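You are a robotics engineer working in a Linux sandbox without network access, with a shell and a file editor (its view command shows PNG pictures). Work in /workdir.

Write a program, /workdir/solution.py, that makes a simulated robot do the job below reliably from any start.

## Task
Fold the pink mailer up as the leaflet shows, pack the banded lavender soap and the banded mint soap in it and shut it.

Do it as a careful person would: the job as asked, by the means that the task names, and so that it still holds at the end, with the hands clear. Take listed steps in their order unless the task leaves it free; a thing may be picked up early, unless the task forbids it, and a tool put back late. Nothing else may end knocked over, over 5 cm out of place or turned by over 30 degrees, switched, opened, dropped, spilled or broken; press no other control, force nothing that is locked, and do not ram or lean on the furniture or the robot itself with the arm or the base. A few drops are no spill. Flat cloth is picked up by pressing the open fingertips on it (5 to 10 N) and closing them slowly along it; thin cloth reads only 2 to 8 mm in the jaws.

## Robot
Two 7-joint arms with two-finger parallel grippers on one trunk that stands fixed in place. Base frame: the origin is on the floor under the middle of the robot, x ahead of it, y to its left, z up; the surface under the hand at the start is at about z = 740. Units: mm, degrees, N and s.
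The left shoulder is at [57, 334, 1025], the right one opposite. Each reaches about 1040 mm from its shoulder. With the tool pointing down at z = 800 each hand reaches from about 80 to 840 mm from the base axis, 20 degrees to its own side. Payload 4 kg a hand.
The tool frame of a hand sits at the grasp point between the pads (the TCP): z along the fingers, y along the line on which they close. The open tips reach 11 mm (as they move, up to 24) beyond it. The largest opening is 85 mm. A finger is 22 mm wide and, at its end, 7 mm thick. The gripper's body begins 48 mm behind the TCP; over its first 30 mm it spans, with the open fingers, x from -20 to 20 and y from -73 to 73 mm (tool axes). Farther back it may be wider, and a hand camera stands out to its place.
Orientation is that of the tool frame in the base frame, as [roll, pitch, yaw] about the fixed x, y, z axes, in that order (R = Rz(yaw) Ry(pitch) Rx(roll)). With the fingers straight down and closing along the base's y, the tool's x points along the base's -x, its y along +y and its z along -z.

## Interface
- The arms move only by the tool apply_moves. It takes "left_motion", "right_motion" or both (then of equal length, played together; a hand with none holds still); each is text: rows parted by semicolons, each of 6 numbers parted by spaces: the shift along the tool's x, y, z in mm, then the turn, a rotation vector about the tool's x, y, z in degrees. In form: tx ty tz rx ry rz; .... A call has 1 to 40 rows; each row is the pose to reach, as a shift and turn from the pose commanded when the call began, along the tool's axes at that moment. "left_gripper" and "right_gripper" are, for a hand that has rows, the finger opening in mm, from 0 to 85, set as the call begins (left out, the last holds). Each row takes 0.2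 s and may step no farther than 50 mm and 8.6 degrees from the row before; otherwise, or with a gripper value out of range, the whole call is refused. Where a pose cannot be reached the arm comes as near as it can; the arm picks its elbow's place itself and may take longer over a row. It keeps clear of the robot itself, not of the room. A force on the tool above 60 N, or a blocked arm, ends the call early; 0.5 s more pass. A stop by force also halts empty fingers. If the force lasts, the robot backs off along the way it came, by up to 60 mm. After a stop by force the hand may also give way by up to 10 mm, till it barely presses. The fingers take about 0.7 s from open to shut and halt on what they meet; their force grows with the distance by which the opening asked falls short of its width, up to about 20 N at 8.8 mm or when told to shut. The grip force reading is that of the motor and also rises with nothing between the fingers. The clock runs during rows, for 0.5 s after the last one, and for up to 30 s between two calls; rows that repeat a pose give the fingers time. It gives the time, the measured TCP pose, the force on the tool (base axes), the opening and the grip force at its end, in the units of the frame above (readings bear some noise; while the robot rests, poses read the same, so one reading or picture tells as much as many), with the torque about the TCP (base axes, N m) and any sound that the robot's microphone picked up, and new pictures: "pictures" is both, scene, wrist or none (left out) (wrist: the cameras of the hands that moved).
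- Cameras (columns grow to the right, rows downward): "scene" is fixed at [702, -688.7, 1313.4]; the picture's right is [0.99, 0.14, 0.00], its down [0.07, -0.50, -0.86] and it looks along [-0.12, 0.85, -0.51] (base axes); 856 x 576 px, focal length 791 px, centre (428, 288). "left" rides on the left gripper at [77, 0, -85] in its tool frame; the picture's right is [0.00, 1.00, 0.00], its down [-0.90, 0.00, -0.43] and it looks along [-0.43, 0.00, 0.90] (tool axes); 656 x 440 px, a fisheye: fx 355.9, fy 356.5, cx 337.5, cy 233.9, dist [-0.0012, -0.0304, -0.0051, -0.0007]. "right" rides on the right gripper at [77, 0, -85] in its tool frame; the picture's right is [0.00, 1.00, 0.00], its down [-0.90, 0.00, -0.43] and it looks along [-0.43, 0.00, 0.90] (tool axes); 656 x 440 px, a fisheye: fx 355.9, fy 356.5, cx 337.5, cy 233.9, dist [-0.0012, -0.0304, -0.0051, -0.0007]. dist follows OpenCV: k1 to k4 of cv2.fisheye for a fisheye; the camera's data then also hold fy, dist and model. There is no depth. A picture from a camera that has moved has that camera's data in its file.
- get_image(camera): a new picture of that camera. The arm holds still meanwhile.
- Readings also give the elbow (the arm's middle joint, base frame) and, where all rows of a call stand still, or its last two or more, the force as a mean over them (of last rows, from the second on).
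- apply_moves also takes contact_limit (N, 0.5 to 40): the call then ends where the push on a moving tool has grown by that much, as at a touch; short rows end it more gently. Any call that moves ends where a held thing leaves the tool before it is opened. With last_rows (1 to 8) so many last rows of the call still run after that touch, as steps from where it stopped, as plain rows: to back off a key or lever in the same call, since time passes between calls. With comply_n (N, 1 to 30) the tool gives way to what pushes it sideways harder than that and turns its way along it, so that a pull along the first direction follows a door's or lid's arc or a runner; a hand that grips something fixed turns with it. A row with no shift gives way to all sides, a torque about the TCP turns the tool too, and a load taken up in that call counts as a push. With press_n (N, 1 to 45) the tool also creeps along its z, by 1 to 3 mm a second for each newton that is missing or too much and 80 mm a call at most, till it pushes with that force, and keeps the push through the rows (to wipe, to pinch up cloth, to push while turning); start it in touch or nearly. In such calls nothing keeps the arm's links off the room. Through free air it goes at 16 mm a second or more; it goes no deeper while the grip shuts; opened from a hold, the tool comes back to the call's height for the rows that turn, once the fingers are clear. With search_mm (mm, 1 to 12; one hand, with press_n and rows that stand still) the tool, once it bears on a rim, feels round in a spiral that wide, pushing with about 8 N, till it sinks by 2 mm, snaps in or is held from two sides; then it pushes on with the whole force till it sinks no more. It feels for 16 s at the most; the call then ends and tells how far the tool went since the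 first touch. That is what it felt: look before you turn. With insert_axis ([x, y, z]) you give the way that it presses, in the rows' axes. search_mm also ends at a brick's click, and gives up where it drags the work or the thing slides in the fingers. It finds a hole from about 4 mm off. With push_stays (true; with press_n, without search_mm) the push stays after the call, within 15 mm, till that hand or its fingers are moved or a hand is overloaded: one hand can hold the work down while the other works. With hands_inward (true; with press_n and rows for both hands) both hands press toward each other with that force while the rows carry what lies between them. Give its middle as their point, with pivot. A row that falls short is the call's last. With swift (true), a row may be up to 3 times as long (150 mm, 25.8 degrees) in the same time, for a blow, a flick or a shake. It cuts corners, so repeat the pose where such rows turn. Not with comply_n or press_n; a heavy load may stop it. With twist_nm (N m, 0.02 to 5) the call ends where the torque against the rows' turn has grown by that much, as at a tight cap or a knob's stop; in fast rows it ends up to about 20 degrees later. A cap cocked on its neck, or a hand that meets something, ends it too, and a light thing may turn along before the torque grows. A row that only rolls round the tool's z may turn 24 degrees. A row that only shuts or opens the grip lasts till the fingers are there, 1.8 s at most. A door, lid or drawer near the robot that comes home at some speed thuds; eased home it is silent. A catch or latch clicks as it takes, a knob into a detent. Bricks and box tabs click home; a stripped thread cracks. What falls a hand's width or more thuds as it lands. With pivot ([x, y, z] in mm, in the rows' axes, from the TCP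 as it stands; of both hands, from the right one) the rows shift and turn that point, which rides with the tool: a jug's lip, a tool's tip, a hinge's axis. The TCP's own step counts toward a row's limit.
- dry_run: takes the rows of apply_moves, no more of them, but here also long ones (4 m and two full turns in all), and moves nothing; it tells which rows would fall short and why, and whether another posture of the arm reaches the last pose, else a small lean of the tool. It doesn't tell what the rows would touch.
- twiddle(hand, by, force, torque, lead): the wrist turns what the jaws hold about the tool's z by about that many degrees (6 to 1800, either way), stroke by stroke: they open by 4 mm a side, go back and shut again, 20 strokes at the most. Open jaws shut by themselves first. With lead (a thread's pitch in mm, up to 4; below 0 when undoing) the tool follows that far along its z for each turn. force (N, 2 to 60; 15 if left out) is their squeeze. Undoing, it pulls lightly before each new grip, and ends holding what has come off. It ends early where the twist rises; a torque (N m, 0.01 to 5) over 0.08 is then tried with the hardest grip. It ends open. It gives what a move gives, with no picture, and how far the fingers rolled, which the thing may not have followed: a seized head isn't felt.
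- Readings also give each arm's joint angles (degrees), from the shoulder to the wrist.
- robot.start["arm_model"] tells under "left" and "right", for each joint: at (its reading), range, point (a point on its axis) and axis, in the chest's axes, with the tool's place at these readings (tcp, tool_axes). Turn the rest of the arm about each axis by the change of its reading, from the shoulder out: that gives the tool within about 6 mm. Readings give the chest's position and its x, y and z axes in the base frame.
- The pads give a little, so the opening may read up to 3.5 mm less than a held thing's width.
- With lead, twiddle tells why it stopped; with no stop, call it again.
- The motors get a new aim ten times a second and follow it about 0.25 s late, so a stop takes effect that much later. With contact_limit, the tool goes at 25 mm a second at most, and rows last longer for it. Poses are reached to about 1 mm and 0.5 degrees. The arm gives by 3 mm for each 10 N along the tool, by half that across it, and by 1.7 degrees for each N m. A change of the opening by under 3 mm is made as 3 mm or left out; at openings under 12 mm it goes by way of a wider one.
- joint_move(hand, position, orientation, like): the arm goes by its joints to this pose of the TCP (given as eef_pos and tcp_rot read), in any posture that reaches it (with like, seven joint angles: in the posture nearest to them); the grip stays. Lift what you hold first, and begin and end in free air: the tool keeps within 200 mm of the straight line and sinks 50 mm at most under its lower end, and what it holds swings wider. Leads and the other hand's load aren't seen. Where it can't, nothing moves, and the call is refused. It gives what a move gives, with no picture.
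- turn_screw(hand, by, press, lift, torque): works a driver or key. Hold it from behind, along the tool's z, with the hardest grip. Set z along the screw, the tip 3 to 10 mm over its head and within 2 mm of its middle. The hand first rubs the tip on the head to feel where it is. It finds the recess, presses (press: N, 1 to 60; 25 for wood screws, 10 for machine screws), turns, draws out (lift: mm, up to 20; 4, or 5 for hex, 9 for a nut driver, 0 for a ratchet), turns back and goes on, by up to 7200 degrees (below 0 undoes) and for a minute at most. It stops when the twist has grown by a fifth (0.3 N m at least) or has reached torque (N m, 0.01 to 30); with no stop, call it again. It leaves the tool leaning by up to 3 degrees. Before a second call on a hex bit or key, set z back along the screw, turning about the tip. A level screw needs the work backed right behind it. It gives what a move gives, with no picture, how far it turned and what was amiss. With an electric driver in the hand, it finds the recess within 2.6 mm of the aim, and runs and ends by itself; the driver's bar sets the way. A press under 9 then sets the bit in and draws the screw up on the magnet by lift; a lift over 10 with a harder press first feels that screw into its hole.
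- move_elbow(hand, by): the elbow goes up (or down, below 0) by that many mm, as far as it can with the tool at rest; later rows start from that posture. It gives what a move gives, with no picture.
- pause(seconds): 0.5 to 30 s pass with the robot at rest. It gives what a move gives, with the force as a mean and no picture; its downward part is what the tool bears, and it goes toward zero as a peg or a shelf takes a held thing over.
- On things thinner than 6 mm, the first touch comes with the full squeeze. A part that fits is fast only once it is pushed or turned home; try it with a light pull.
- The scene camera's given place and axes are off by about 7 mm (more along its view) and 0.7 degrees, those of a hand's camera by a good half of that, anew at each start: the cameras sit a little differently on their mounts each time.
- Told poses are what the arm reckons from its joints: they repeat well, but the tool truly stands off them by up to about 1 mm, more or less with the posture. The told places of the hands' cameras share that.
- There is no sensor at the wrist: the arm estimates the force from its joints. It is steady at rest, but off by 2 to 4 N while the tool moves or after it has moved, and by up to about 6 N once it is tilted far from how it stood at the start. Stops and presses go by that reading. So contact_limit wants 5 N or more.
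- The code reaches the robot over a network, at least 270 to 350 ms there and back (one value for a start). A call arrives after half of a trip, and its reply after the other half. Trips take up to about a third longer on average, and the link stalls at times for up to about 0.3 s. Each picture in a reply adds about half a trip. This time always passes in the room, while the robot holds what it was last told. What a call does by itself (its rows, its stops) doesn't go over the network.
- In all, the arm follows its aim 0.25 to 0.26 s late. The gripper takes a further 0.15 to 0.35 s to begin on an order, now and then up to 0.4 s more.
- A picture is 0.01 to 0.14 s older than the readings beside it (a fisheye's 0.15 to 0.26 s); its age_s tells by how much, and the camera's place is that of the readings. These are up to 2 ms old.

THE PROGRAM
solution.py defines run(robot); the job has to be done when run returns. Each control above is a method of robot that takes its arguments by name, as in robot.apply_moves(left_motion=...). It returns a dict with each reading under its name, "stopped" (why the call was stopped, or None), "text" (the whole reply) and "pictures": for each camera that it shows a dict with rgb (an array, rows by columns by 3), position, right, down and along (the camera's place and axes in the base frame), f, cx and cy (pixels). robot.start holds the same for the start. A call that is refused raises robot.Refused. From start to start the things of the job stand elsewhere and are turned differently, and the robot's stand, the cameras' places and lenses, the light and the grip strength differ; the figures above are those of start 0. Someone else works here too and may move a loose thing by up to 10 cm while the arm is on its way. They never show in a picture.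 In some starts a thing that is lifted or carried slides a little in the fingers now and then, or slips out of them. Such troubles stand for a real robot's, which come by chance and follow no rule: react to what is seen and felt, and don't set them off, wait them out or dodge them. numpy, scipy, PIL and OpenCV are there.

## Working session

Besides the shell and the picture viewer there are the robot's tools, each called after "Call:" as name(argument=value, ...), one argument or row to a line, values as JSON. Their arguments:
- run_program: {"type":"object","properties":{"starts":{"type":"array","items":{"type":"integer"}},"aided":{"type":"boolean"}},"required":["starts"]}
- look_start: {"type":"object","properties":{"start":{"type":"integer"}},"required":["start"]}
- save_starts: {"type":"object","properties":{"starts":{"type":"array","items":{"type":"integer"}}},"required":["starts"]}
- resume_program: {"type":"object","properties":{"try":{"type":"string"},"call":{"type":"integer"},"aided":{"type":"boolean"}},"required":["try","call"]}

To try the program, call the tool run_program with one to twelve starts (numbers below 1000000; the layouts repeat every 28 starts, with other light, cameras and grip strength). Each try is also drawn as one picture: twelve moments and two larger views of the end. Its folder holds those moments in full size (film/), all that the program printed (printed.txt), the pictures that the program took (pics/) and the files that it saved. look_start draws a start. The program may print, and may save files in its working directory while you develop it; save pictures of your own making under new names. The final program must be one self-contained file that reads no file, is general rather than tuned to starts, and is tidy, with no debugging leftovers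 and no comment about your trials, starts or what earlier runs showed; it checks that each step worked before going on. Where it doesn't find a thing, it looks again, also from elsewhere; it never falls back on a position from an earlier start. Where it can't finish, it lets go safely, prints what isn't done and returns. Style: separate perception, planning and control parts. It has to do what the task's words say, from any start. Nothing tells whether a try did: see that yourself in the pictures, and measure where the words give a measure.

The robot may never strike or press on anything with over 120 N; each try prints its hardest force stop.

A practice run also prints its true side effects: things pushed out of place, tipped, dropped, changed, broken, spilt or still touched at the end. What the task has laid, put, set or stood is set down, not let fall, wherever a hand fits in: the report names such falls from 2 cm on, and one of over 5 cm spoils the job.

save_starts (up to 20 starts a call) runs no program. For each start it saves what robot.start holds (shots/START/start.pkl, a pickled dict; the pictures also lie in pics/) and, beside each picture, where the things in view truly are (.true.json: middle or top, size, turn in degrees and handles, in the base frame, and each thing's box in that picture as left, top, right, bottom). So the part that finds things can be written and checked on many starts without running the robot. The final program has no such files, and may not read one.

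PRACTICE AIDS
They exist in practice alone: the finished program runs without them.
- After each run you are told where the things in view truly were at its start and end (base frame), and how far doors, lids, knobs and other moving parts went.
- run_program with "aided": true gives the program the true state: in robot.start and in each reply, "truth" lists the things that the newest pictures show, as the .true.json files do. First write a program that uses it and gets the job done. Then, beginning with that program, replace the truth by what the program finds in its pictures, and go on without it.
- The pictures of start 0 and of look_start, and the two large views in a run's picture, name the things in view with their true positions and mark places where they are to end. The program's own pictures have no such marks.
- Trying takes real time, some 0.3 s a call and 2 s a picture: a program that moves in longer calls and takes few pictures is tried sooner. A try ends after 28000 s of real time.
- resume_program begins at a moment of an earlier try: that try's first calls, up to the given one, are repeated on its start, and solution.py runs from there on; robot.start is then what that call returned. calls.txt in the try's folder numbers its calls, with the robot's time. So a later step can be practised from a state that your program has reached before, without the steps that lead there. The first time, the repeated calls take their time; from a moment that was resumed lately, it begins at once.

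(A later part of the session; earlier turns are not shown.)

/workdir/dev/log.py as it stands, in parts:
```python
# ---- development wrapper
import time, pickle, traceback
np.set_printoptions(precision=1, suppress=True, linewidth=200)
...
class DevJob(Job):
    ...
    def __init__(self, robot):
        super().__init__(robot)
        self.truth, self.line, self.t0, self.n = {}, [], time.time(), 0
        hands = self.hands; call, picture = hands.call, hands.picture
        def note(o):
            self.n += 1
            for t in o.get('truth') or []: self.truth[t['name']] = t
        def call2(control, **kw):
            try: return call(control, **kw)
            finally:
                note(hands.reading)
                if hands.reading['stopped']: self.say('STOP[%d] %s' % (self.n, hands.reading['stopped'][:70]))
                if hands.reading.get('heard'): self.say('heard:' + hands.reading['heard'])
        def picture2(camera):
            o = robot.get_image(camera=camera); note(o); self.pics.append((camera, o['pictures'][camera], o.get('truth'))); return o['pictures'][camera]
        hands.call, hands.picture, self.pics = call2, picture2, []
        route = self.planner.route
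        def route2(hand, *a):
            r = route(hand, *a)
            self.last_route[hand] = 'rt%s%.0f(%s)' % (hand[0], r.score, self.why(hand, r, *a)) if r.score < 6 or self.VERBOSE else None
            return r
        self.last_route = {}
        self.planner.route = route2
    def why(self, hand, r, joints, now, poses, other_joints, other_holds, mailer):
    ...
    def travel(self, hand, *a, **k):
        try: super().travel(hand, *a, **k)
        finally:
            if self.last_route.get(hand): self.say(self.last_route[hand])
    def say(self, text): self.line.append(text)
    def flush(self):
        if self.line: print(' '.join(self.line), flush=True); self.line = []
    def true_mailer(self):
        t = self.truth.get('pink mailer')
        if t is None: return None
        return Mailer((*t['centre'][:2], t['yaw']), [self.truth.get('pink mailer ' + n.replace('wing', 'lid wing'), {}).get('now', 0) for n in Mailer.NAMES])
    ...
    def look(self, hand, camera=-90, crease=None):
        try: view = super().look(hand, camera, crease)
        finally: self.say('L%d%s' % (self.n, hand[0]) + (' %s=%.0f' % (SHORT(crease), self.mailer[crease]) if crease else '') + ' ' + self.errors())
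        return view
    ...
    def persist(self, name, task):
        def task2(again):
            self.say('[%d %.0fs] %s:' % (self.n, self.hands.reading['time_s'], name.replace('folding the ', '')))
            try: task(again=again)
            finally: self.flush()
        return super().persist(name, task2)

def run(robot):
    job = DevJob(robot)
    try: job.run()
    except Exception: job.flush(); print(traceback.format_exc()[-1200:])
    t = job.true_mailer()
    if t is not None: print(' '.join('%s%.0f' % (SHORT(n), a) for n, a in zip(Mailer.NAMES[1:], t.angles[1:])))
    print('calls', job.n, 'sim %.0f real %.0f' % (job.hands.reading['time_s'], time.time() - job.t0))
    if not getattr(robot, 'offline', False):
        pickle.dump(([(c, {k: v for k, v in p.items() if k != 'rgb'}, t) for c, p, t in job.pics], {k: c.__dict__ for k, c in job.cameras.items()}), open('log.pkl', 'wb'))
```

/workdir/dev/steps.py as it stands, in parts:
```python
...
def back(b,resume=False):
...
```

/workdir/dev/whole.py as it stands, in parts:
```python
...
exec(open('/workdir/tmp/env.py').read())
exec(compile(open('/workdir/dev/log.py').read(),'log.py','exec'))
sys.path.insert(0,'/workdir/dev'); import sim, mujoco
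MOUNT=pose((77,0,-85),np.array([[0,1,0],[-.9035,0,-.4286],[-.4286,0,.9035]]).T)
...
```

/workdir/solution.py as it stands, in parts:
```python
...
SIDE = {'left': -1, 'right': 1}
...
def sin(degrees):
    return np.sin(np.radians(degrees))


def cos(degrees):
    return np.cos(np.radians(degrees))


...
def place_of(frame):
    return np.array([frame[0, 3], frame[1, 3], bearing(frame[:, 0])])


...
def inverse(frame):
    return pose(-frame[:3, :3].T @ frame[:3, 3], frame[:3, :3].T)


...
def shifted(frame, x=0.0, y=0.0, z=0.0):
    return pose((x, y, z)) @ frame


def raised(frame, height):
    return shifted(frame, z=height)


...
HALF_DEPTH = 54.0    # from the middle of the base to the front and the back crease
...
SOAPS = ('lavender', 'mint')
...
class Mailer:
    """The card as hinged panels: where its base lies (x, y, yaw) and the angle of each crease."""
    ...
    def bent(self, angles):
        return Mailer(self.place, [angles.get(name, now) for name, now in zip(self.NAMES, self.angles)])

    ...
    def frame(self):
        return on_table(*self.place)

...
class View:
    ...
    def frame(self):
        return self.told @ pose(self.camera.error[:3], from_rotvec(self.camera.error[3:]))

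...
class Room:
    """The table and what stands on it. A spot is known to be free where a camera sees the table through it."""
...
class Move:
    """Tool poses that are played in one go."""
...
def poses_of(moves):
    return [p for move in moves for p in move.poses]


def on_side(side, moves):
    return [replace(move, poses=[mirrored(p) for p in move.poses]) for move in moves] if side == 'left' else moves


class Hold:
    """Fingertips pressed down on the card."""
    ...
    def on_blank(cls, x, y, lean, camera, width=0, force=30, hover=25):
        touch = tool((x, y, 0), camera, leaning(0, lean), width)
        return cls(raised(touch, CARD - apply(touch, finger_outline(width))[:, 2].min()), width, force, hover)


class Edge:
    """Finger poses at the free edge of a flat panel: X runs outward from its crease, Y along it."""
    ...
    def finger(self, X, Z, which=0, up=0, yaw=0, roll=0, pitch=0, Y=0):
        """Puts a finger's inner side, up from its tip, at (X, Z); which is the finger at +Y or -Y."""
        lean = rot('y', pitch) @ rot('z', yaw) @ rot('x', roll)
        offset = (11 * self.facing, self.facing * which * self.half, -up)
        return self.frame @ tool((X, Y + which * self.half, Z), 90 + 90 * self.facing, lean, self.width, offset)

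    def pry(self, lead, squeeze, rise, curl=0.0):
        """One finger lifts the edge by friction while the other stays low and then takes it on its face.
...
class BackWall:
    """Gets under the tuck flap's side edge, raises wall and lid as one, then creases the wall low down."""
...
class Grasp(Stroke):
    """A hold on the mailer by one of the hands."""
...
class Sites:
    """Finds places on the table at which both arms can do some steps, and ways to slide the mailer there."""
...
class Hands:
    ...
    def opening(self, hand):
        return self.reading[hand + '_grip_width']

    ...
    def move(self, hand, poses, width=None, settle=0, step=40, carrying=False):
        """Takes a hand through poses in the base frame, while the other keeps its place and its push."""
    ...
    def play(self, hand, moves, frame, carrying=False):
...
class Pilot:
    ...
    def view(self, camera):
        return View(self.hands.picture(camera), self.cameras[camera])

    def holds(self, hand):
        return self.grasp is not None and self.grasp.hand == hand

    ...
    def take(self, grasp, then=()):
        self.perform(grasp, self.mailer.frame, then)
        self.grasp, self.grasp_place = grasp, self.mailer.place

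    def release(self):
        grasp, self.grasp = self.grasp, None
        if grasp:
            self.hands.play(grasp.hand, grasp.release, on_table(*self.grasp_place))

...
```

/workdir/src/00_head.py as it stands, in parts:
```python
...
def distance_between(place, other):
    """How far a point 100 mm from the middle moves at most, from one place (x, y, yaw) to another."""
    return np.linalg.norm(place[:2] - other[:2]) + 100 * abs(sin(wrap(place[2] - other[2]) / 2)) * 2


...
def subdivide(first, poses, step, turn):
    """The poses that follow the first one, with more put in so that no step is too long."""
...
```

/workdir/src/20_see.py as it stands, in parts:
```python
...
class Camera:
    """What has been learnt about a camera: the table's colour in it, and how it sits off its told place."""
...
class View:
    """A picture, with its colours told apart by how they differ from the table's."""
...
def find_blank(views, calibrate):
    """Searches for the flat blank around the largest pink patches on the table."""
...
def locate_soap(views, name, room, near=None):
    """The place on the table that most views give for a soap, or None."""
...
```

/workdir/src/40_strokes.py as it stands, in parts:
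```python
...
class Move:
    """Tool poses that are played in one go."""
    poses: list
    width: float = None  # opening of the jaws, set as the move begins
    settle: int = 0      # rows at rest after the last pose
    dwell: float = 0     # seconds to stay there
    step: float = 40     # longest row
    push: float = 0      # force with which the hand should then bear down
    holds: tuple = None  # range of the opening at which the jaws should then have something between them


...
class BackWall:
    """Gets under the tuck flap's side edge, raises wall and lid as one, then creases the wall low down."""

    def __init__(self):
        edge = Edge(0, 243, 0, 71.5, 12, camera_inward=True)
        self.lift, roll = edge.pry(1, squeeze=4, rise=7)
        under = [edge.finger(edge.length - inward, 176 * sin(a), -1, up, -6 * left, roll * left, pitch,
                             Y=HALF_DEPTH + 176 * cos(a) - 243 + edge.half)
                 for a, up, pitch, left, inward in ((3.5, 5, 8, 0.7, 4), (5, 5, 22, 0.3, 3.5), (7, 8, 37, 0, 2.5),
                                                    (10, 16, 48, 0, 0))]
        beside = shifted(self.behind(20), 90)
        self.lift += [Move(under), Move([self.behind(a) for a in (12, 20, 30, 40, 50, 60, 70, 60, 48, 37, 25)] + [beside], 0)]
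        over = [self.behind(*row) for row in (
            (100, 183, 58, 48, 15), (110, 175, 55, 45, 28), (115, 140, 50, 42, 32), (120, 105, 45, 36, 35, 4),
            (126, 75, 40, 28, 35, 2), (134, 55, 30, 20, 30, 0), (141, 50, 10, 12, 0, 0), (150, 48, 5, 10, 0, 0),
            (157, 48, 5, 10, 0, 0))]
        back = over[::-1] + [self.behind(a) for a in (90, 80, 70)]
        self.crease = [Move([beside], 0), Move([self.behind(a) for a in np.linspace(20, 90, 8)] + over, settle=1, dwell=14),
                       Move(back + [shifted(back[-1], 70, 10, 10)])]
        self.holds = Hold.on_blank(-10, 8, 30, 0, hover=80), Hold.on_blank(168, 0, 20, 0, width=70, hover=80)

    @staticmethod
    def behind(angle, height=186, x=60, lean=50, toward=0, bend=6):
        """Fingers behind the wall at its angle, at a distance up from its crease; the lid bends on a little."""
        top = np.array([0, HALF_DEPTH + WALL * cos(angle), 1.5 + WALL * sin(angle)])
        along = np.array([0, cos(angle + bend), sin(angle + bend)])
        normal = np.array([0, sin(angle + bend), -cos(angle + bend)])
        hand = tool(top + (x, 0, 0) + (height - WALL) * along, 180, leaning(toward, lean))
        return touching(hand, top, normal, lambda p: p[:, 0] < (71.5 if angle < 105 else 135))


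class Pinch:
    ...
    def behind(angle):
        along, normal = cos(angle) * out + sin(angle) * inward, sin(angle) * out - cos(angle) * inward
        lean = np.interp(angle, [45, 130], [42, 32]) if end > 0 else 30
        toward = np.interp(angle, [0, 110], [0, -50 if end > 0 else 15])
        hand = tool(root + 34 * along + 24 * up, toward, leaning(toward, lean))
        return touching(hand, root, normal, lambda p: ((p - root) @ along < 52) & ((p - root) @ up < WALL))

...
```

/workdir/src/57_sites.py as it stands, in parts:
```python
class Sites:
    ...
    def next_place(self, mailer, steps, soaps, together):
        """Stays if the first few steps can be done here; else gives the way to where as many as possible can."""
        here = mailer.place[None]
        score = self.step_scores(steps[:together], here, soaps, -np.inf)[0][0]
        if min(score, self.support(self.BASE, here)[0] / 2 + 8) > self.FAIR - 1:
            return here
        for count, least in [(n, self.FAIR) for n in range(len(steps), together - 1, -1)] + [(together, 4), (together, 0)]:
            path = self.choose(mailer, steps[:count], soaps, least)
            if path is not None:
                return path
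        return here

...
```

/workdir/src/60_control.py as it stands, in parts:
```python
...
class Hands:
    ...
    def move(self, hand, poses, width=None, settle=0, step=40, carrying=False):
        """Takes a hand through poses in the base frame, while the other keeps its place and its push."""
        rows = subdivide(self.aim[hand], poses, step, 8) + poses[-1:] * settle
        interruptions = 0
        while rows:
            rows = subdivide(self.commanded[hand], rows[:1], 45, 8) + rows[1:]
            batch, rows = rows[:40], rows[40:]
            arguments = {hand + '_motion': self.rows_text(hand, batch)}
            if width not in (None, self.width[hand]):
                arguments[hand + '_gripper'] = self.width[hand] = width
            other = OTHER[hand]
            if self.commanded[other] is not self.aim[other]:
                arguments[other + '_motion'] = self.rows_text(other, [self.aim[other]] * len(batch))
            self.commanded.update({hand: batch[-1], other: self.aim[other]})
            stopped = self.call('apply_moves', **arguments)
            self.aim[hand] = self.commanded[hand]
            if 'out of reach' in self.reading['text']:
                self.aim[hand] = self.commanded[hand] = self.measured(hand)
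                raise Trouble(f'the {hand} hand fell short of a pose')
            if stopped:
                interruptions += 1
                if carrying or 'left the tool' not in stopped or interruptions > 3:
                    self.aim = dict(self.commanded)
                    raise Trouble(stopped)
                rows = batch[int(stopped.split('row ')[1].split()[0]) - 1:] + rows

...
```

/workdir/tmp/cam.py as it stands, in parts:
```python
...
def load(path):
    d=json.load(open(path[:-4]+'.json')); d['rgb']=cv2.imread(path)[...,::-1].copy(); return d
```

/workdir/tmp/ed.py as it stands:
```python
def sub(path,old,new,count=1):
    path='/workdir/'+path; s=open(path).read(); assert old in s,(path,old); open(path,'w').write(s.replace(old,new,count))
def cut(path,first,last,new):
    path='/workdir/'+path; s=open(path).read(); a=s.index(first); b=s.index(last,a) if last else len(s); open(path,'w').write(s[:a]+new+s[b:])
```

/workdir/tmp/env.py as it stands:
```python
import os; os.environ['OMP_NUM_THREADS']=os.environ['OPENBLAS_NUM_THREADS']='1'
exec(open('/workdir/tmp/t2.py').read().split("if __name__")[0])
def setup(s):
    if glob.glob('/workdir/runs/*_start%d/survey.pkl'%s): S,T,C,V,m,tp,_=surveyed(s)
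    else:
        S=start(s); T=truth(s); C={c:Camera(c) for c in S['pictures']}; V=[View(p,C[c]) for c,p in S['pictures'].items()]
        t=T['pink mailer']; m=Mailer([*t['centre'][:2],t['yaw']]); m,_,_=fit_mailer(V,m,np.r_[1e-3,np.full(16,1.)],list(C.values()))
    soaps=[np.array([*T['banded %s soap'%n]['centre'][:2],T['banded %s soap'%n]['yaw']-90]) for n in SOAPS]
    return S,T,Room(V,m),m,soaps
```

```bash
cd /workdir && python - <<'E'
exec(open('tmp/ed.py').read())
# state saving / restoring for resumed runs
sub('dev/log.py',"""            try: task(again=again)
            finally: self.flush()
""","""            if not again and not getattr(self.hands.robot, 'offline', False): self.save(name)
            try: task(again=again)
            finally: self.flush()
""")
sub('dev/log.py',"    def say(self, text)","""    def grasps(self):
        K = self.recipe; return K.pinches + K.presses + [g for s in K.walls + K.lid for g, _ in s.ways]
    def save(self, name):
        R = self.planner.room; self.index += 1
        pickle.dump(dict(index=self.index - 1, n=self.n, cameras={k: c.__dict__ for k, c in self.cameras.items()}, place=self.mailer.place, angles=self.mailer.angles, soaps=self.soaps, packed=self.packed,
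                         heights=R.heights.astype(np.int16), table=np.array(R.table, np.uint8), grasp=None if self.grasp is None else self.grasps().index(self.grasp), grasp_place=self.grasp_place,
                         aim=self.hands.aim, commanded=self.hands.commanded, width=self.hands.width), open('state_%03d.pkl' % self.n, 'wb'))
    def restore(self, s):
        for k, c in self.cameras.items(): c.__dict__.update(s['cameras'][k])
        self.mailer = Mailer(s['place'], s['angles']); self.soaps, self.packed, self.index, self.n = s['soaps'], s['packed'], s['index'], s['n']
        def carve(R, *a): R.heights, R.table = s['heights'].astype(float), s['table']
        old, Room.carve = Room.carve, carve; self.planner.room = Room([0]); Room.carve = old; self.sites = Sites(self.planner)
        self.grasp, self.grasp_place = None if s['grasp'] is None else self.grasps()[s['grasp']], s['grasp_place']
        if s['aim']: self.hands.aim, self.hands.commanded, self.hands.width = s['aim'], s['commanded'], s['width']
    def tasks(self): return list(super().tasks())[self.index:]
    def say(self, text)""")
sub('dev/log.py',"        self.last_route = {}\n","        self.last_route, self.index = {}, 0\n        if 'STATE' in globals(): self.restore(pickle.loads(zlib.decompress(base64.b64decode(STATE))))\n")
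sub('dev/log.py',"import time, pickle, traceback","import time, pickle, traceback, zlib, base64")
sub('dev/log.py',"    try: job.run()","    try: experiment(job) if 'experiment' in globals() else job.run()")
E
cat > mk <<'E'
#!/usr/bin/env python
"""mk [state.pkl] [experiment.py]"""
import sys,glob,zlib,base64
s=''.join(open(f).read() for f in sorted(glob.glob('/workdir/src/*.py'))+['/workdir/dev/log.py'])
for a in sys.argv[1:]: s+='\nSTATE=%r\n'%base64.b64encode(zlib.compress(open(a,'rb').read())).decode() if a.endswith('.pkl') else '\n'+open(a).read()
open('/workdir/solution.py','w').write(s)
E
python - <<'E'
exec(open('/workdir/tmp/env.py').read())
pics,cams=pickle.load(open('/workdir/runs/038_start22/log.pkl','rb'))
S,T,R,m,soaps=setup(22)
print([ (t['name'],t['centre'],t['yaw']) for t in pics[-1][2][:3]])
pickle.dump(dict(index=3,n=50,cameras=cams,place=np.array([394,84,-85.]),angles=m.bent({'front wall':81}).angles,soaps=dict(zip(SOAPS,soaps)),packed={},heights=R.heights.astype(np.int16),table=R.table,grasp=None,grasp_place=None,aim=None),open('/workdir/tmp/s22.pkl','wb'))
print([t for t in pics[-1][2] if 'lid' in t['name'] or 'tuck' in t['name']][:2])
E
cat > tmp/x1.py <<'E'
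def experiment(J):
    H = J.hands; back = BackWall()
    def angles(hand):
        J.view('scene'); t = J.true_mailer(); return '%.1f/%.1f/%.1f' % (t['back wall'], t['lid'], t['tuck flap'])
    def give(hand): return '(%.1f %.1f %.1f)' % tuple(J.mailer.frame[:3, :3].T @ H.give(hand))
    def trial(tag, hand, moves, edge):
        before = J.mailer.frame; J.look(hand); J.line = ['%s moved(%.1f %.1f %.2f)' % (tag, *place_of(inverse(before) @ J.mailer.frame))]
        moves = on_side(hand, moves); F = J.mailer.frame
        J.travel(hand, [F @ p for p in poses_of(moves)])
        for i, m in enumerate(moves):
            H.play(hand, [m], F)
            if i: J.say(give(hand) + ('w%.0f' % H.opening(hand) if i == 1 else angles(hand)))
        out = F[:3, :3] @ (edge.frame[:3, 0] * (SIDE[hand], 1, 1))
        H.move(hand, [shifted(H.aim[hand], *(out * 25)), shifted(H.aim[hand], *(out * 25 + (0, 0, 40)))]); J.flush()
    def side(squeeze, rise=7, lead=1, y=243):
        edge = Edge(0, y, 0, 71.5, 12, camera_inward=True); lift, roll = edge.pry(lead, squeeze=squeeze, rise=rise)
        under = [edge.finger(edge.length - inward, 176 * sin(a), -1, up, -6 * left, roll * left, pitch, Y=HALF_DEPTH + 176 * cos(a) - 243 + edge.half)
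                 for a, up, pitch, left, inward in ((3.5, 5, 8, 0.7, squeeze), (5, 5, 22, 0.3, 3.5), (7, 8, 37, 0, 2.5))]
        return lift + [Move(under)], edge
    def end(squeeze, rise=7):
        edge = Edge(0, 223.5, 90, 58.5, 12, camera_inward=True); return edge.pry(1, squeeze=squeeze, rise=rise)[0], edge
    H.move('left', [raised(H.aim['left'], 60)])
    J.take(Grasp('right', back.holds[0]))
    for tag, v in (('s4', side(4)), ('s7', side(7)), ('s10', side(10)), ('s7r9', side(7, 9)), ('e4', end(4)), ('e7', end(7))): trial(tag, 'left', *v)
    J.release(); J.take(Grasp('right', Hold.on_blank(-10, 0, 30, 0, width=70, force=35, hover=80)))
    for tag, v in (('s4', side(4)), ('s7', side(7)), ('s4', side(4))): trial(tag, 'left', *v)
    J.look('left')
E
./mk tmp/s22.pkl tmp/x1.py
```

```text
Traceback (most recent call last):
  File "<stdin>", line 2, in <module>
FileNotFoundError: [Errno 2] No such file or directory: '/workdir/runs/038_start22/log.pkl'
Traceback (most recent call last):
  File "/workdir/./mk", line 5, in <module>
    for a in sys.argv[1:]: s+='\nSTATE=%r\n'%base64.b64encode(zlib.compress(open(a,'rb').read())).decode() if a.endswith('.pkl') else '\n'+open(a).read()
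                                                                            ~~~~^^^^^^^^
FileNotFoundError: [Errno 2] No such file or directory: 'tmp/s22.pkl'
```

Call:
resume_program(
  try="038_start22",
  call=50,
  aided=true,
)

```text
start 22: the program ran to its end; ended at 238 s after 59 calls; force stops 0; side effects: none; picture: runs/039_start22/film.png
truly, at the start (base frame, mm): pink mailer middle [391.0, 85.0, 741.0], turned -86.0 degrees; banded lavender soap middle [627.0, 276.0, 749.0], turned -74.0 degrees; pink mailer inside top [395.0, 85.0, 743.0], turned -86.0 degrees; banded mint soap middle [683.0, -276.0, 749.0], turned 19.0 degrees; clamp bar middle [357.0, -620.0, 747.0], turned -89.0 degrees; clamp bar middle [292.0, -620.0, 747.0], turned -91.0 degrees; pink mailer left back ear middle [468.0, 200.0, 741.0], turned to 0.0 degrees (shut 90.0, open 0.0); pink mailer left inner wall middle [376.0, 276.0, 741.0], turned to 0.0 degrees (shut 90.0, open 0.0); pink mailer left wall top middle [379.0, 241.0, 741.0], turned to 0.0 degrees (shut 90.0, open 0.0); pink mailer left outer wall middle [382.0, 205.0, 741.0], turned to -0.0 degrees (shut 90.0, open 0.0); pink mailer left lid wing middle [554.0, 199.0, 741.0], turned to 0.0 degrees (shut 90.0, open 0.0); long mould wall middle [485.0, -445.0, 761.0], turned 180.0 degrees; mould base middle [500.0, -620.0, 783.0], turned -90.0 degrees; short mould wall middle [365.0, -337.0, 761.0], turned 180.0 degrees; pink mailer back wall middle [478.0, 92.0, 741.0], turned to -0.0 degrees (shut 90.0, open 0.0); long mould wall middle [485.0, -393.0, 761.0], turned 180.0 degrees
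truly, at the end (base frame, mm): pink mailer middle [394.0, 85.0, 742.0], turned -85.0 degrees; banded lavender soap middle [627.0, 276.0, 749.0], turned -74.0 degrees; pink mailer inside top [398.0, 85.0, 743.0], turned -85.0 degrees; banded mint soap middle [683.0, -276.0, 749.0], turned 19.0 degrees; long mould wall middle [485.0, -445.0, 761.0], turned 180.0 degrees; long mould wall middle [485.0, -393.0, 761.0], turned 180.0 degrees; mould base middle [500.0, -620.0, 783.0], turned -90.0 degrees; clamp bar middle [357.0, -620.0, 747.0], turned -89.0 degrees; short mould wall middle [365.0, -337.0, 761.0], turned 180.0 degrees; clamp bar middle [292.0, -620.0, 747.0], turned -91.0 degrees; short mould wall middle [540.0, -337.0, 761.0], turned 180.0 degrees
truly, parts that move: pink mailer left back ear turns from 90 (shut) to 0 (open) degrees: 0 at the start, 0 to 0 on the way, 0 at the end; pink mailer left inner wall turns from 90 (shut) to 0 (open) degrees: 0 at the start, 0 to 0 on the way, -0 at the end; pink mailer left wall top turns from 90 (shut) to 0 (open) degrees: 0 at the start, 0 to 0 on the way, -0 at the end; pink mailer left outer wall turns from 90 (shut) to 0 (open) degrees: -0 at the start, -0 to 0.6 on the way, 0.1 at the end; pink mailer left lid wing turns from 90 (shut) to 0 (open) degrees: 0 at the start, 0 to 0 on the way, 0 at the end; pink mailer back wall turns from 90 (shut) to 0 (open) degrees: -0 at the start, -0 to -0 on the way, 0 at the end; pink mailer left front ear turns from 90 (shut) to 0 (open) degrees: -0 at the start, -22.6 to -0 on the way, -8 at the end; pink mailer lid turns from 90 (shut) to 0 (open) degrees: -0 at the start, -0 to -0 on the way, -0 at the end
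[0 144s] finding the things: rtr4(sw20)
Trouble in finding the things: the flat mailer wasn't found
[17 176s] finding the things:
Trouble in finding the things: the flat mailer wasn't found
[31 197s] finding the things:
Trouble in finding the things: the flat mailer wasn't found
[45 217s] finding the things:
Trouble in finding the things: the flat mailer wasn't found
[59 237s] taking the hands away:
Not done: finding the things, folding the front wall, folding the back wall, folding the right back ear, folding the right front ear, folding the left back ear, folding the left front ear, folding the left outer wall, folding the right outer wall, packing the lavender soap, packing the mint soap, folding the tuck flap, folding the right wing, folding the left wing, folding the lid
FW81 BW0 L-0 TF0 LOW0 LWT-0 LIW-0 LFE-8 LBE0 LW0 ROW0 RWT0 RIW-0 RFE-8 RBE0 RW0
calls 59 sim 237 real 92
```

```bash
cd /workdir && sed -i "s/getattr(self.hands.robot, 'offline', False)/OFFLINE/; s/getattr(robot, 'offline', False)/OFFLINE/; s/^SHORT = /OFFLINE = False\nSHORT = /" dev/log.py && sed -i "s/^sys.path.insert(0,'\/workdir\/dev'); import sim/OFFLINE=True; sys.path.insert(0,'\/workdir\/dev'); import sim/" dev/whole.py && ls runs/038_start22/pics | head -30 | tr '\n' ' ' && python - <<'E' && ./mk tmp/s22.pkl tmp/x1.py && echo built
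exec(open('/workdir/tmp/env.py').read())
F=sorted(glob.glob('/workdir/runs/038_start22/pics/*.png')); F=[f for f in F if 0<int(f.split('/')[-1][:3])<=18]
C={c:Camera(c) for c in('scene','left','right')}; V=[View(load(f),C[f.split('_')[-1][:-4]]) for f in F]
m=find_blank(V,list(C.values())); print(len(V),m.place); R=Room(V,m); soaps={n:locate_soap(V,n,R) for n in SOAPS}
pickle.dump(dict(index=3,n=50,cameras={k:c.__dict__ for k,c in C.items()},place=np.array([394,85,-85.]),angles=m.bent({'front wall':81}).angles,soaps=soaps,packed={},heights=R.heights.astype(np.int16),table=R.table,grasp=None,grasp_place=None,aim=None),open('/workdir/tmp/s22.pkl','wb'))
E
```

```text
000_left.json 000_left.png 000_right.json 000_right.png 000_scene.json 000_scene.png 006_left.json 006_left.png 009_left.json 009_left.png 012_left.json 012_left.png 017_right.json 017_right.png 020_right.json 020_right.png 023_right.json 023_right.png 026_scene.json 026_scene.png 033_right.json 033_right.png 034_scene.json 034_scene.png 045_right.json 045_right.png 046_scene.json 046_scene.png 054_right.json 054_right.png 4 [390.8  86.1 -85.6]
built
```

```bash
cd /workdir && python - <<'E' && ./mk tmp/s22.pkl tmp/x1.py && echo built
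exec(open('/workdir/tmp/env.py').read())
F=sorted(glob.glob('/workdir/runs/038_start22/pics/*.png')); F=[f for f in F if 0<int(f.split('/')[-1][:3])<=26]
C={c:Camera(c) for c in('scene','left','right')}; V=[View(load(f),C[f.split('_')[-1][:-4]]) for f in F]
m=find_blank(V,list(C.values())); print(len(V),m.place); R=Room(V,m); soaps={n:locate_soap(V,n,R) for n in SOAPS}
pickle.dump(dict(index=3,n=50,cameras={k:c.__dict__ for k,c in C.items()},place=np.array([394,85,-85.]),angles=m.bent({'front wall':81}).angles,soaps=soaps,packed={},heights=R.heights.astype(np.int16),table=R.table,grasp=None,grasp_place=None,aim=None),open('/workdir/tmp/s22.pkl','wb'))
E
```

```text
7 [391.1  85.2 -85.2]
built
```

Call:
resume_program(
  try="038_start22",
  call=53,
  aided=true,
)

```text
start 22: the program ran to its end; ended at 389 s after 130 calls; force stops 0; side effects: mailer is still touched; mailer front is still touched; picture: runs/040_start22/film.png
truly, at the start (base frame, mm): pink mailer middle [391.0, 85.0, 741.0], turned -86.0 degrees; banded lavender soap middle [627.0, 276.0, 749.0], turned -74.0 degrees; pink mailer inside top [395.0, 85.0, 743.0], turned -86.0 degrees; banded mint soap middle [683.0, -276.0, 749.0], turned 19.0 degrees; clamp bar middle [357.0, -620.0, 747.0], turned -89.0 degrees; clamp bar middle [292.0, -620.0, 747.0], turned -91.0 degrees; pink mailer left back ear middle [468.0, 200.0, 741.0], turned to 0.0 degrees (shut 90.0, open 0.0); pink mailer left inner wall middle [376.0, 276.0, 741.0], turned to 0.0 degrees (shut 90.0, open 0.0); pink mailer left wall top middle [379.0, 241.0, 741.0], turned to 0.0 degrees (shut 90.0, open 0.0); pink mailer left outer wall middle [382.0, 205.0, 741.0], turned to -0.0 degrees (shut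 90.0, open 0.0); pink mailer left lid wing middle [554.0, 199.0, 741.0], turned to 0.0 degrees (shut 90.0, open 0.0); long mould wall middle [485.0, -445.0, 761.0], turned 180.0 degrees; mould base middle [500.0, -620.0, 783.0], turned -90.0 degrees; short mould wall middle [365.0, -337.0, 761.0], turned 180.0 degrees; pink mailer back wall middle [478.0, 92.0, 741.0], turned to -0.0 degrees (shut 90.0, open 0.0); long mould wall middle [485.0, -393.0, 761.0], turned 180.0 degrees
truly, at the end (base frame, mm): pink mailer middle [394.0, 85.0, 741.0], turned -94.0 degrees; banded lavender soap middle [627.0, 276.0, 749.0], turned -74.0 degrees; pink mailer inside top [398.0, 85.0, 743.0], turned -94.0 degrees; banded mint soap middle [683.0, -276.0, 749.0], turned 19.0 degrees; pink mailer front wall middle [333.0, 90.0, 773.0], turned to 78.0 degrees (shut 90.0, open 0.0); pink mailer back wall middle [480.0, 79.0, 742.0], turned to 0.0 degrees (shut 90.0, open 0.0); pink mailer left outer wall middle [403.0, 206.0, 742.0], turned to 0.4 degrees (shut 90.0, open 0.0); pink mailer left front ear middle [339.0, 199.0, 771.0], turned to -7.9 degrees (shut 90.0, open 0.0); pink mailer right outer wall middle [384.0, -35.0, 742.0], turned to 0.2 degrees (shut 90.0, open 0.0); pink mailer right front ear middle [322.0, -18.0, 771.0], turned to -7.9 degrees (shut 90.0, open 0.0); pink mailer left back ear middle [487.0, 187.0, 742.0], turned to 0.0 degrees (shut 90.0, open 0.0); pink mailer right back ear middle [470.0, -30.0, 742.0], turned to 0.2 degrees (shut 90.0, open 0.0); pink mailer left wall top middle [406.0, 242.0, 742.0], turned to -0.0 degrees (shut 90.0, open 0.0); pink mailer right wall top middle [382.0, -71.0, 742.0], turned to -0.1 degrees (shut 90.0, open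 0.0); pink mailer lid middle [565.0, 72.0, 742.0], turned to -0.0 degrees (shut 90.0, open 0.0); pink mailer left inner wall middle [409.0, 277.0, 742.0], turned to -0.0 degrees (shut 90.0, open 0.0)
truly, parts that move: pink mailer left back ear turns from 90 (shut) to 0 (open) degrees: 0 at the start, 0 to 0 on the way, 0 at the end; pink mailer left inner wall turns from 90 (shut) to 0 (open) degrees: 0 at the start, 0 to 0 on the way, -0 at the end; pink mailer left wall top turns from 90 (shut) to 0 (open) degrees: 0 at the start, 0 to 0 on the way, -0 at the end; pink mailer left outer wall turns from 90 (shut) to 0 (open) degrees: -0 at the start, -0 to 0.4 on the way, 0.4 at the end; pink mailer left lid wing turns from 90 (shut) to 0 (open) degrees: 0 at the start, 0 to 0.1 on the way, 0.1 at the end; pink mailer back wall turns from 90 (shut) to 0 (open) degrees: -0 at the start, -0 to 4 on the way, 0 at the end; pink mailer front wall turns from 90 (shut) to 0 (open) degrees: 81.3 at the start, 78 to 81.3 on the way, 78 at the end; pink mailer left front ear turns from 90 (shut) to 0 (open) degrees: -8 at the start, -8 to -7.9 on the way, -7.9 at the end
s4 moved(-0.9 0.2 0.55) (-1.5 0.5 0.3)w12 (-1.2 -0.2 0.3)0.2/0.5/0.0 (0.1 -0.1 0.5)0.0/0.2/0.0
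s7 moved(-0.3 1.1 -0.86) (-3.3 0.6 0.4)w12 (-2.5 0.9 0.0)0.4/0.7/0.0 (0.0 0.1 0.9)0.0/0.4/0.0
s10 moved(0.0 0.6 -1.50) (-1.7 0.9 0.6)w13 (-2.4 0.8 0.0)0.6/0.7/0.0 (-0.0 -0.4 0.3)0.0/0.4/0.0
s7r9 moved(0.3 0.3 -2.32) (-3.6 0.9 0.3)w12 (-2.4 1.7 -0.6)0.8/1.0/0.1 (0.4 0.1 0.4)0.0/0.1/0.1
e4 moved(-0.6 -0.3 -1.78) rtl-5(j-0 r-1) (-0.3 3.6 2.0)w12 (-0.8 2.9 1.6)1.0/1.2/0.1
e7 moved(-0.3 -0.8 0.11) rtl-4(j1 r-1) (-1.1 5.0 2.4)w12 (-1.2 3.7 1.4)1.0/1.5/0.1
s4 moved(-0.3 -3.0 0.03) (-2.5 0.4 0.2)w12 (-3.2 0.8 -0.4)0.9/0.9/0.1 (-0.5 -0.1 0.4)3.8/2.5/0.1
s7 moved(0.2 0.5 -1.04) (-3.4 0.5 0.3)w12 (-3.8 1.2 -0.6)0.9/0.9/0.4 (0.1 0.1 0.3)0.0/-0.0/0.4
s4 moved(0.6 0.4 -1.32) (-2.3 0.6 0.2)w12 (-3.5 1.3 -0.6)0.9/0.9/0.3 (-0.2 0.4 0.4)0.0/-0.0/0.3
FW78 BW0 L-0 TF0 LOW0 LWT-0 LIW-0 LFE-8 LBE0 LW0 ROW0 RWT-0 RIW-0 RFE-8 RBE0 RW0
calls 180 sim 388 real 487
```

```bash
cd /workdir && python - <<'E'
exec(open('tmp/ed.py').read())
sub('src/40_strokes.py',"    step: float = 40     # longest row\n","    step: float = 40     # longest row; short rows also turn less\n")
sub('src/60_control.py',"rows = subdivide(self.aim[hand], poses, step, 8) + poses","rows = subdivide(self.aim[hand], poses, step, min(8, step)) + poses")
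E
cat > tmp/x1.py <<'E'
def experiment(J):
    H = J.hands; back = BackWall()
    def angles(hand):
        J.view('scene'); t = J.true_mailer(); return '%.1f/%.1f' % (t['back wall'], t['lid'])
    def give(hand): return '(%.1f %.1f)' % tuple((J.mailer.frame[:3, :3].T @ H.give(hand))[::2])
    def trial(tag, hand, moves, edge):
        moves = on_side(hand, moves); F = J.mailer.frame; J.line = [tag]
        J.travel(hand, [F @ p for p in poses_of(moves)])
        for i, m in enumerate(moves):
            H.play(hand, [m], F)
            if i: J.say(give(hand) + ('' if i == 1 else angles(hand)))
        out = F[:3, :3] @ (edge.frame[:3, 0] * (SIDE[hand], 1, 1))
        H.move(hand, [shifted(H.aim[hand], *(out * 35)), shifted(H.aim[hand], *(out * 35 + (0, 0, 40)))])
        line = J.line[:]; J.look(hand); J.line = line + ['turned %.1f' % place_of(inverse(F) @ J.mailer.frame)[2]]; J.flush()
    def side(squeeze, curl, inwards, step):
        edge = Edge(0, 243, 0, 71.5, 12, camera_inward=True); lift, roll = edge.pry(1, squeeze=squeeze, rise=7, curl=curl / 49)
        under = [edge.finger(edge.length - inward, 176 * sin(a), -1, up, -6 * left, roll * left, pitch, Y=HALF_DEPTH + 176 * cos(a) - 243 + edge.half)
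                 for (a, up, pitch, left), inward in zip(((3.5, 5, 8, 0.7), (5, 5, 22, 0.3), (7, 8, 37, 0)), inwards)]
        return lift[:2] + [replace(lift[2], step=step), Move(under, step=step)], edge
    J.take(Grasp('right', Hold.on_blank(-10, 8, 30, 0, force=40, hover=80))); J.look('left')
    for k in range(3):
        for tag, v in (('A', side(4, 1.5, (7, 8.5, 9), 4)), ('B', side(4, 1.5, (7, 8.5, 9), 40)), ('C', side(4, 0, (4, 4, 4), 4))): trial(tag, 'left', *v)
    J.release()
E
./mk tmp/s22.pkl tmp/x1.py && echo built
```

```text
built
```

Call:
resume_program(
  try="038_start22",
  call=53,
  aided=true,
)

```text
start 22: the program ran to its end; ended at 396 s after 128 calls; force stops 0; side effects: none; picture: runs/041_start22/film.png
truly, at the start (base frame, mm): pink mailer middle [391.0, 85.0, 741.0], turned -86.0 degrees; banded lavender soap middle [627.0, 276.0, 749.0], turned -74.0 degrees; pink mailer inside top [395.0, 85.0, 743.0], turned -86.0 degrees; banded mint soap middle [683.0, -276.0, 749.0], turned 19.0 degrees; clamp bar middle [357.0, -620.0, 747.0], turned -89.0 degrees; clamp bar middle [292.0, -620.0, 747.0], turned -91.0 degrees; pink mailer left back ear middle [468.0, 200.0, 741.0], turned to 0.0 degrees (shut 90.0, open 0.0); pink mailer left inner wall middle [376.0, 276.0, 741.0], turned to 0.0 degrees (shut 90.0, open 0.0); pink mailer left wall top middle [379.0, 241.0, 741.0], turned to 0.0 degrees (shut 90.0, open 0.0); pink mailer left outer wall middle [382.0, 205.0, 741.0], turned to -0.0 degrees (shut 90.0, open 0.0); pink mailer left lid wing middle [554.0, 199.0, 741.0], turned to 0.0 degrees (shut 90.0, open 0.0); long mould wall middle [485.0, -445.0, 761.0], turned 180.0 degrees; mould base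 middle [500.0, -620.0, 783.0], turned -90.0 degrees; short mould wall middle [365.0, -337.0, 761.0], turned 180.0 degrees; pink mailer back wall middle [478.0, 92.0, 741.0], turned to -0.0 degrees (shut 90.0, open 0.0); long mould wall middle [485.0, -393.0, 761.0], turned 180.0 degrees
truly, at the end (base frame, mm): pink mailer middle [395.0, 87.0, 741.0], turned -101.0 degrees; banded lavender soap middle [627.0, 276.0, 749.0], turned -74.0 degrees; pink mailer inside top [399.0, 87.0, 743.0], turned -101.0 degrees; banded mint soap middle [683.0, -276.0, 749.0], turned 19.0 degrees; pink mailer front wall middle [337.0, 99.0, 773.0], turned to 80.8 degrees (shut 90.0, open 0.0); pink mailer back wall middle [480.0, 71.0, 742.0], turned to 0.0 degrees (shut 90.0, open 0.0); pink mailer right front ear middle [313.0, -7.0, 772.0], turned to -7.9 degrees (shut 90.0, open 0.0); pink mailer left front ear middle [356.0, 206.0, 772.0], turned to -7.9 degrees (shut 90.0, open 0.0); pink mailer right outer wall middle [372.0, -31.0, 742.0], turned to 0.1 degrees (shut 90.0, open 0.0); pink mailer left outer wall middle [419.0, 206.0, 742.0], turned to 0.2 degrees (shut 90.0, open 0.0); pink mailer right back ear middle [458.0, -36.0, 742.0], turned to 0.1 degrees (shut 90.0, open 0.0); pink mailer left back ear middle [500.0, 178.0, 742.0], turned to 0.0 degrees (shut 90.0, open 0.0); pink mailer right wall top middle [365.0, -66.0, 742.0], turned to -0.1 degrees (shut 90.0, open 0.0); pink mailer left wall top middle [426.0, 241.0, 742.0], turned to -0.1 degrees (shut 90.0, open 0.0); pink mailer lid middle [564.0, 54.0, 742.0], turned to -0.0 degrees (shut 90.0, open 0.0); pink mailer right lid wing middle [544.0, -45.0, 742.0], turned to 0.3 degrees (shut 90.0, open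 0.0)
truly, parts that move: pink mailer left back ear turns from 90 (shut) to 0 (open) degrees: 0 at the start, 0 to 0 on the way, 0 at the end; pink mailer left inner wall turns from 90 (shut) to 0 (open) degrees: 0 at the start, 0 to 0 on the way, -0 at the end; pink mailer left wall top turns from 90 (shut) to 0 (open) degrees: 0 at the start, -0.1 to 0 on the way, -0.1 at the end; pink mailer left outer wall turns from 90 (shut) to 0 (open) degrees: -0 at the start, -0 to 0.6 on the way, 0.2 at the end; pink mailer left lid wing turns from 90 (shut) to 0 (open) degrees: 0 at the start, 0 to 0.3 on the way, 0.3 at the end; pink mailer back wall turns from 90 (shut) to 0 (open) degrees: -0 at the start, -0 to 4.7 on the way, 0 at the end; pink mailer front wall turns from 90 (shut) to 0 (open) degrees: 81.3 at the start, 80.8 to 81.3 on the way, 80.8 at the end; pink mailer left front ear turns from 90 (shut) to 0 (open) degrees: -8 at the start, -8 to -7.9 on the way, -7.9 at the end
A (-2.0 0.2) (-3.6 -0.1)1.0/1.0 (-1.3 1.2)4.3/2.6 turned -2.5
B (-2.4 0.2) (-4.7 -0.6)0.9/0.9 (-1.0 0.1)4.4/2.9 turned -2.1
C (-2.2 0.3) (-3.5 -0.6)0.9/0.9 (-0.9 0.1)4.4/2.8 turned -0.9
A (-2.6 0.5) (-3.7 -0.2)1.0/0.9 (-1.1 2.2)4.6/3.3 turned -2.2
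B (-2.4 0.4) (-3.7 0.4)1.0/1.0 (-0.6 1.3)4.6/2.9 turned -2.5
C (-2.7 0.3) (-3.9 -0.3)1.1/0.9 (-1.2 0.2)4.6/3.0 turned -0.8
A (-2.7 0.4) (-4.0 0.2)1.1/1.0 (-1.7 1.3)4.5/3.2 turned -2.1
B rtl5(r7) (-2.7 0.2) (-4.0 0.3)1.1/0.9 (-1.4 1.2)4.5/2.8 turned -2.4
C rtl5(r7) (-2.6 0.5) (-3.8 0.2)1.0/1.0 (-0.9 0.9)4.6/3.1 turned -0.9
FW81 BW0 L-0 TF0 LOW0 LWT-0 LIW0 LFE-8 LBE0 LW0 ROW0 RWT-0 RIW-0 RFE-8 RBE0 RW0
calls 178 sim 396 real 481
```

```bash
cd /workdir && python - <<'E'
exec(open('tmp/ed.py').read())
cut('src/40_strokes.py','    """Gets under the tuck flap\'s side edge','        beside = shifted',
'''    """Gets under the tuck flap's side edge, raises wall and lid as one, then creases the wall low down.

    The blank turns away a little under a push so far from the hold, so the finger keeps following it.
    """

    def __init__(self):
        edge = Edge(0, 243, 0, 71.5, 12, camera_inward=True)
        self.lift, roll = edge.pry(1, squeeze=4.5, rise=7, curl=1 / 50)
        under = [edge.finger(edge.length - inward, 176 * sin(a), -1, up, -6 * left, roll * left, pitch,
                             Y=HALF_DEPTH + 176 * cos(a) - 243 + edge.half)
                 for a, up, pitch, left, inward in ((3.5, 5, 8, 0.7, 6.5), (5, 5, 22, 0.3, 7.5), (7, 8, 37, 0, 7.5),
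                                                    (10, 16, 48, 0, 6))]
''')
sub('src/40_strokes.py',"def behind(angle, height=186, x=60,","def behind(angle, height=186, x=54,")
sub('src/40_strokes.py',"Hold.on_blank(-10, 8, 30, 0, hover=80)","Hold.on_blank(-10, 8, 30, 0, force=40, hover=80)")
sub('src/40_strokes.py',"(100, 183, 58, 48, 15), (110, 175, 55, 45, 28)","(100, 183, 54, 48, 15), (110, 175, 54, 45, 28)")
sub('src/57_sites.py',"""            if path is not None:
                return path
        return here""","""            if path is not None:
                return path if distance_between(path[-1], mailer.place) > 15 else here
        return here""")
E
./mk && echo built
```

```text
built
```

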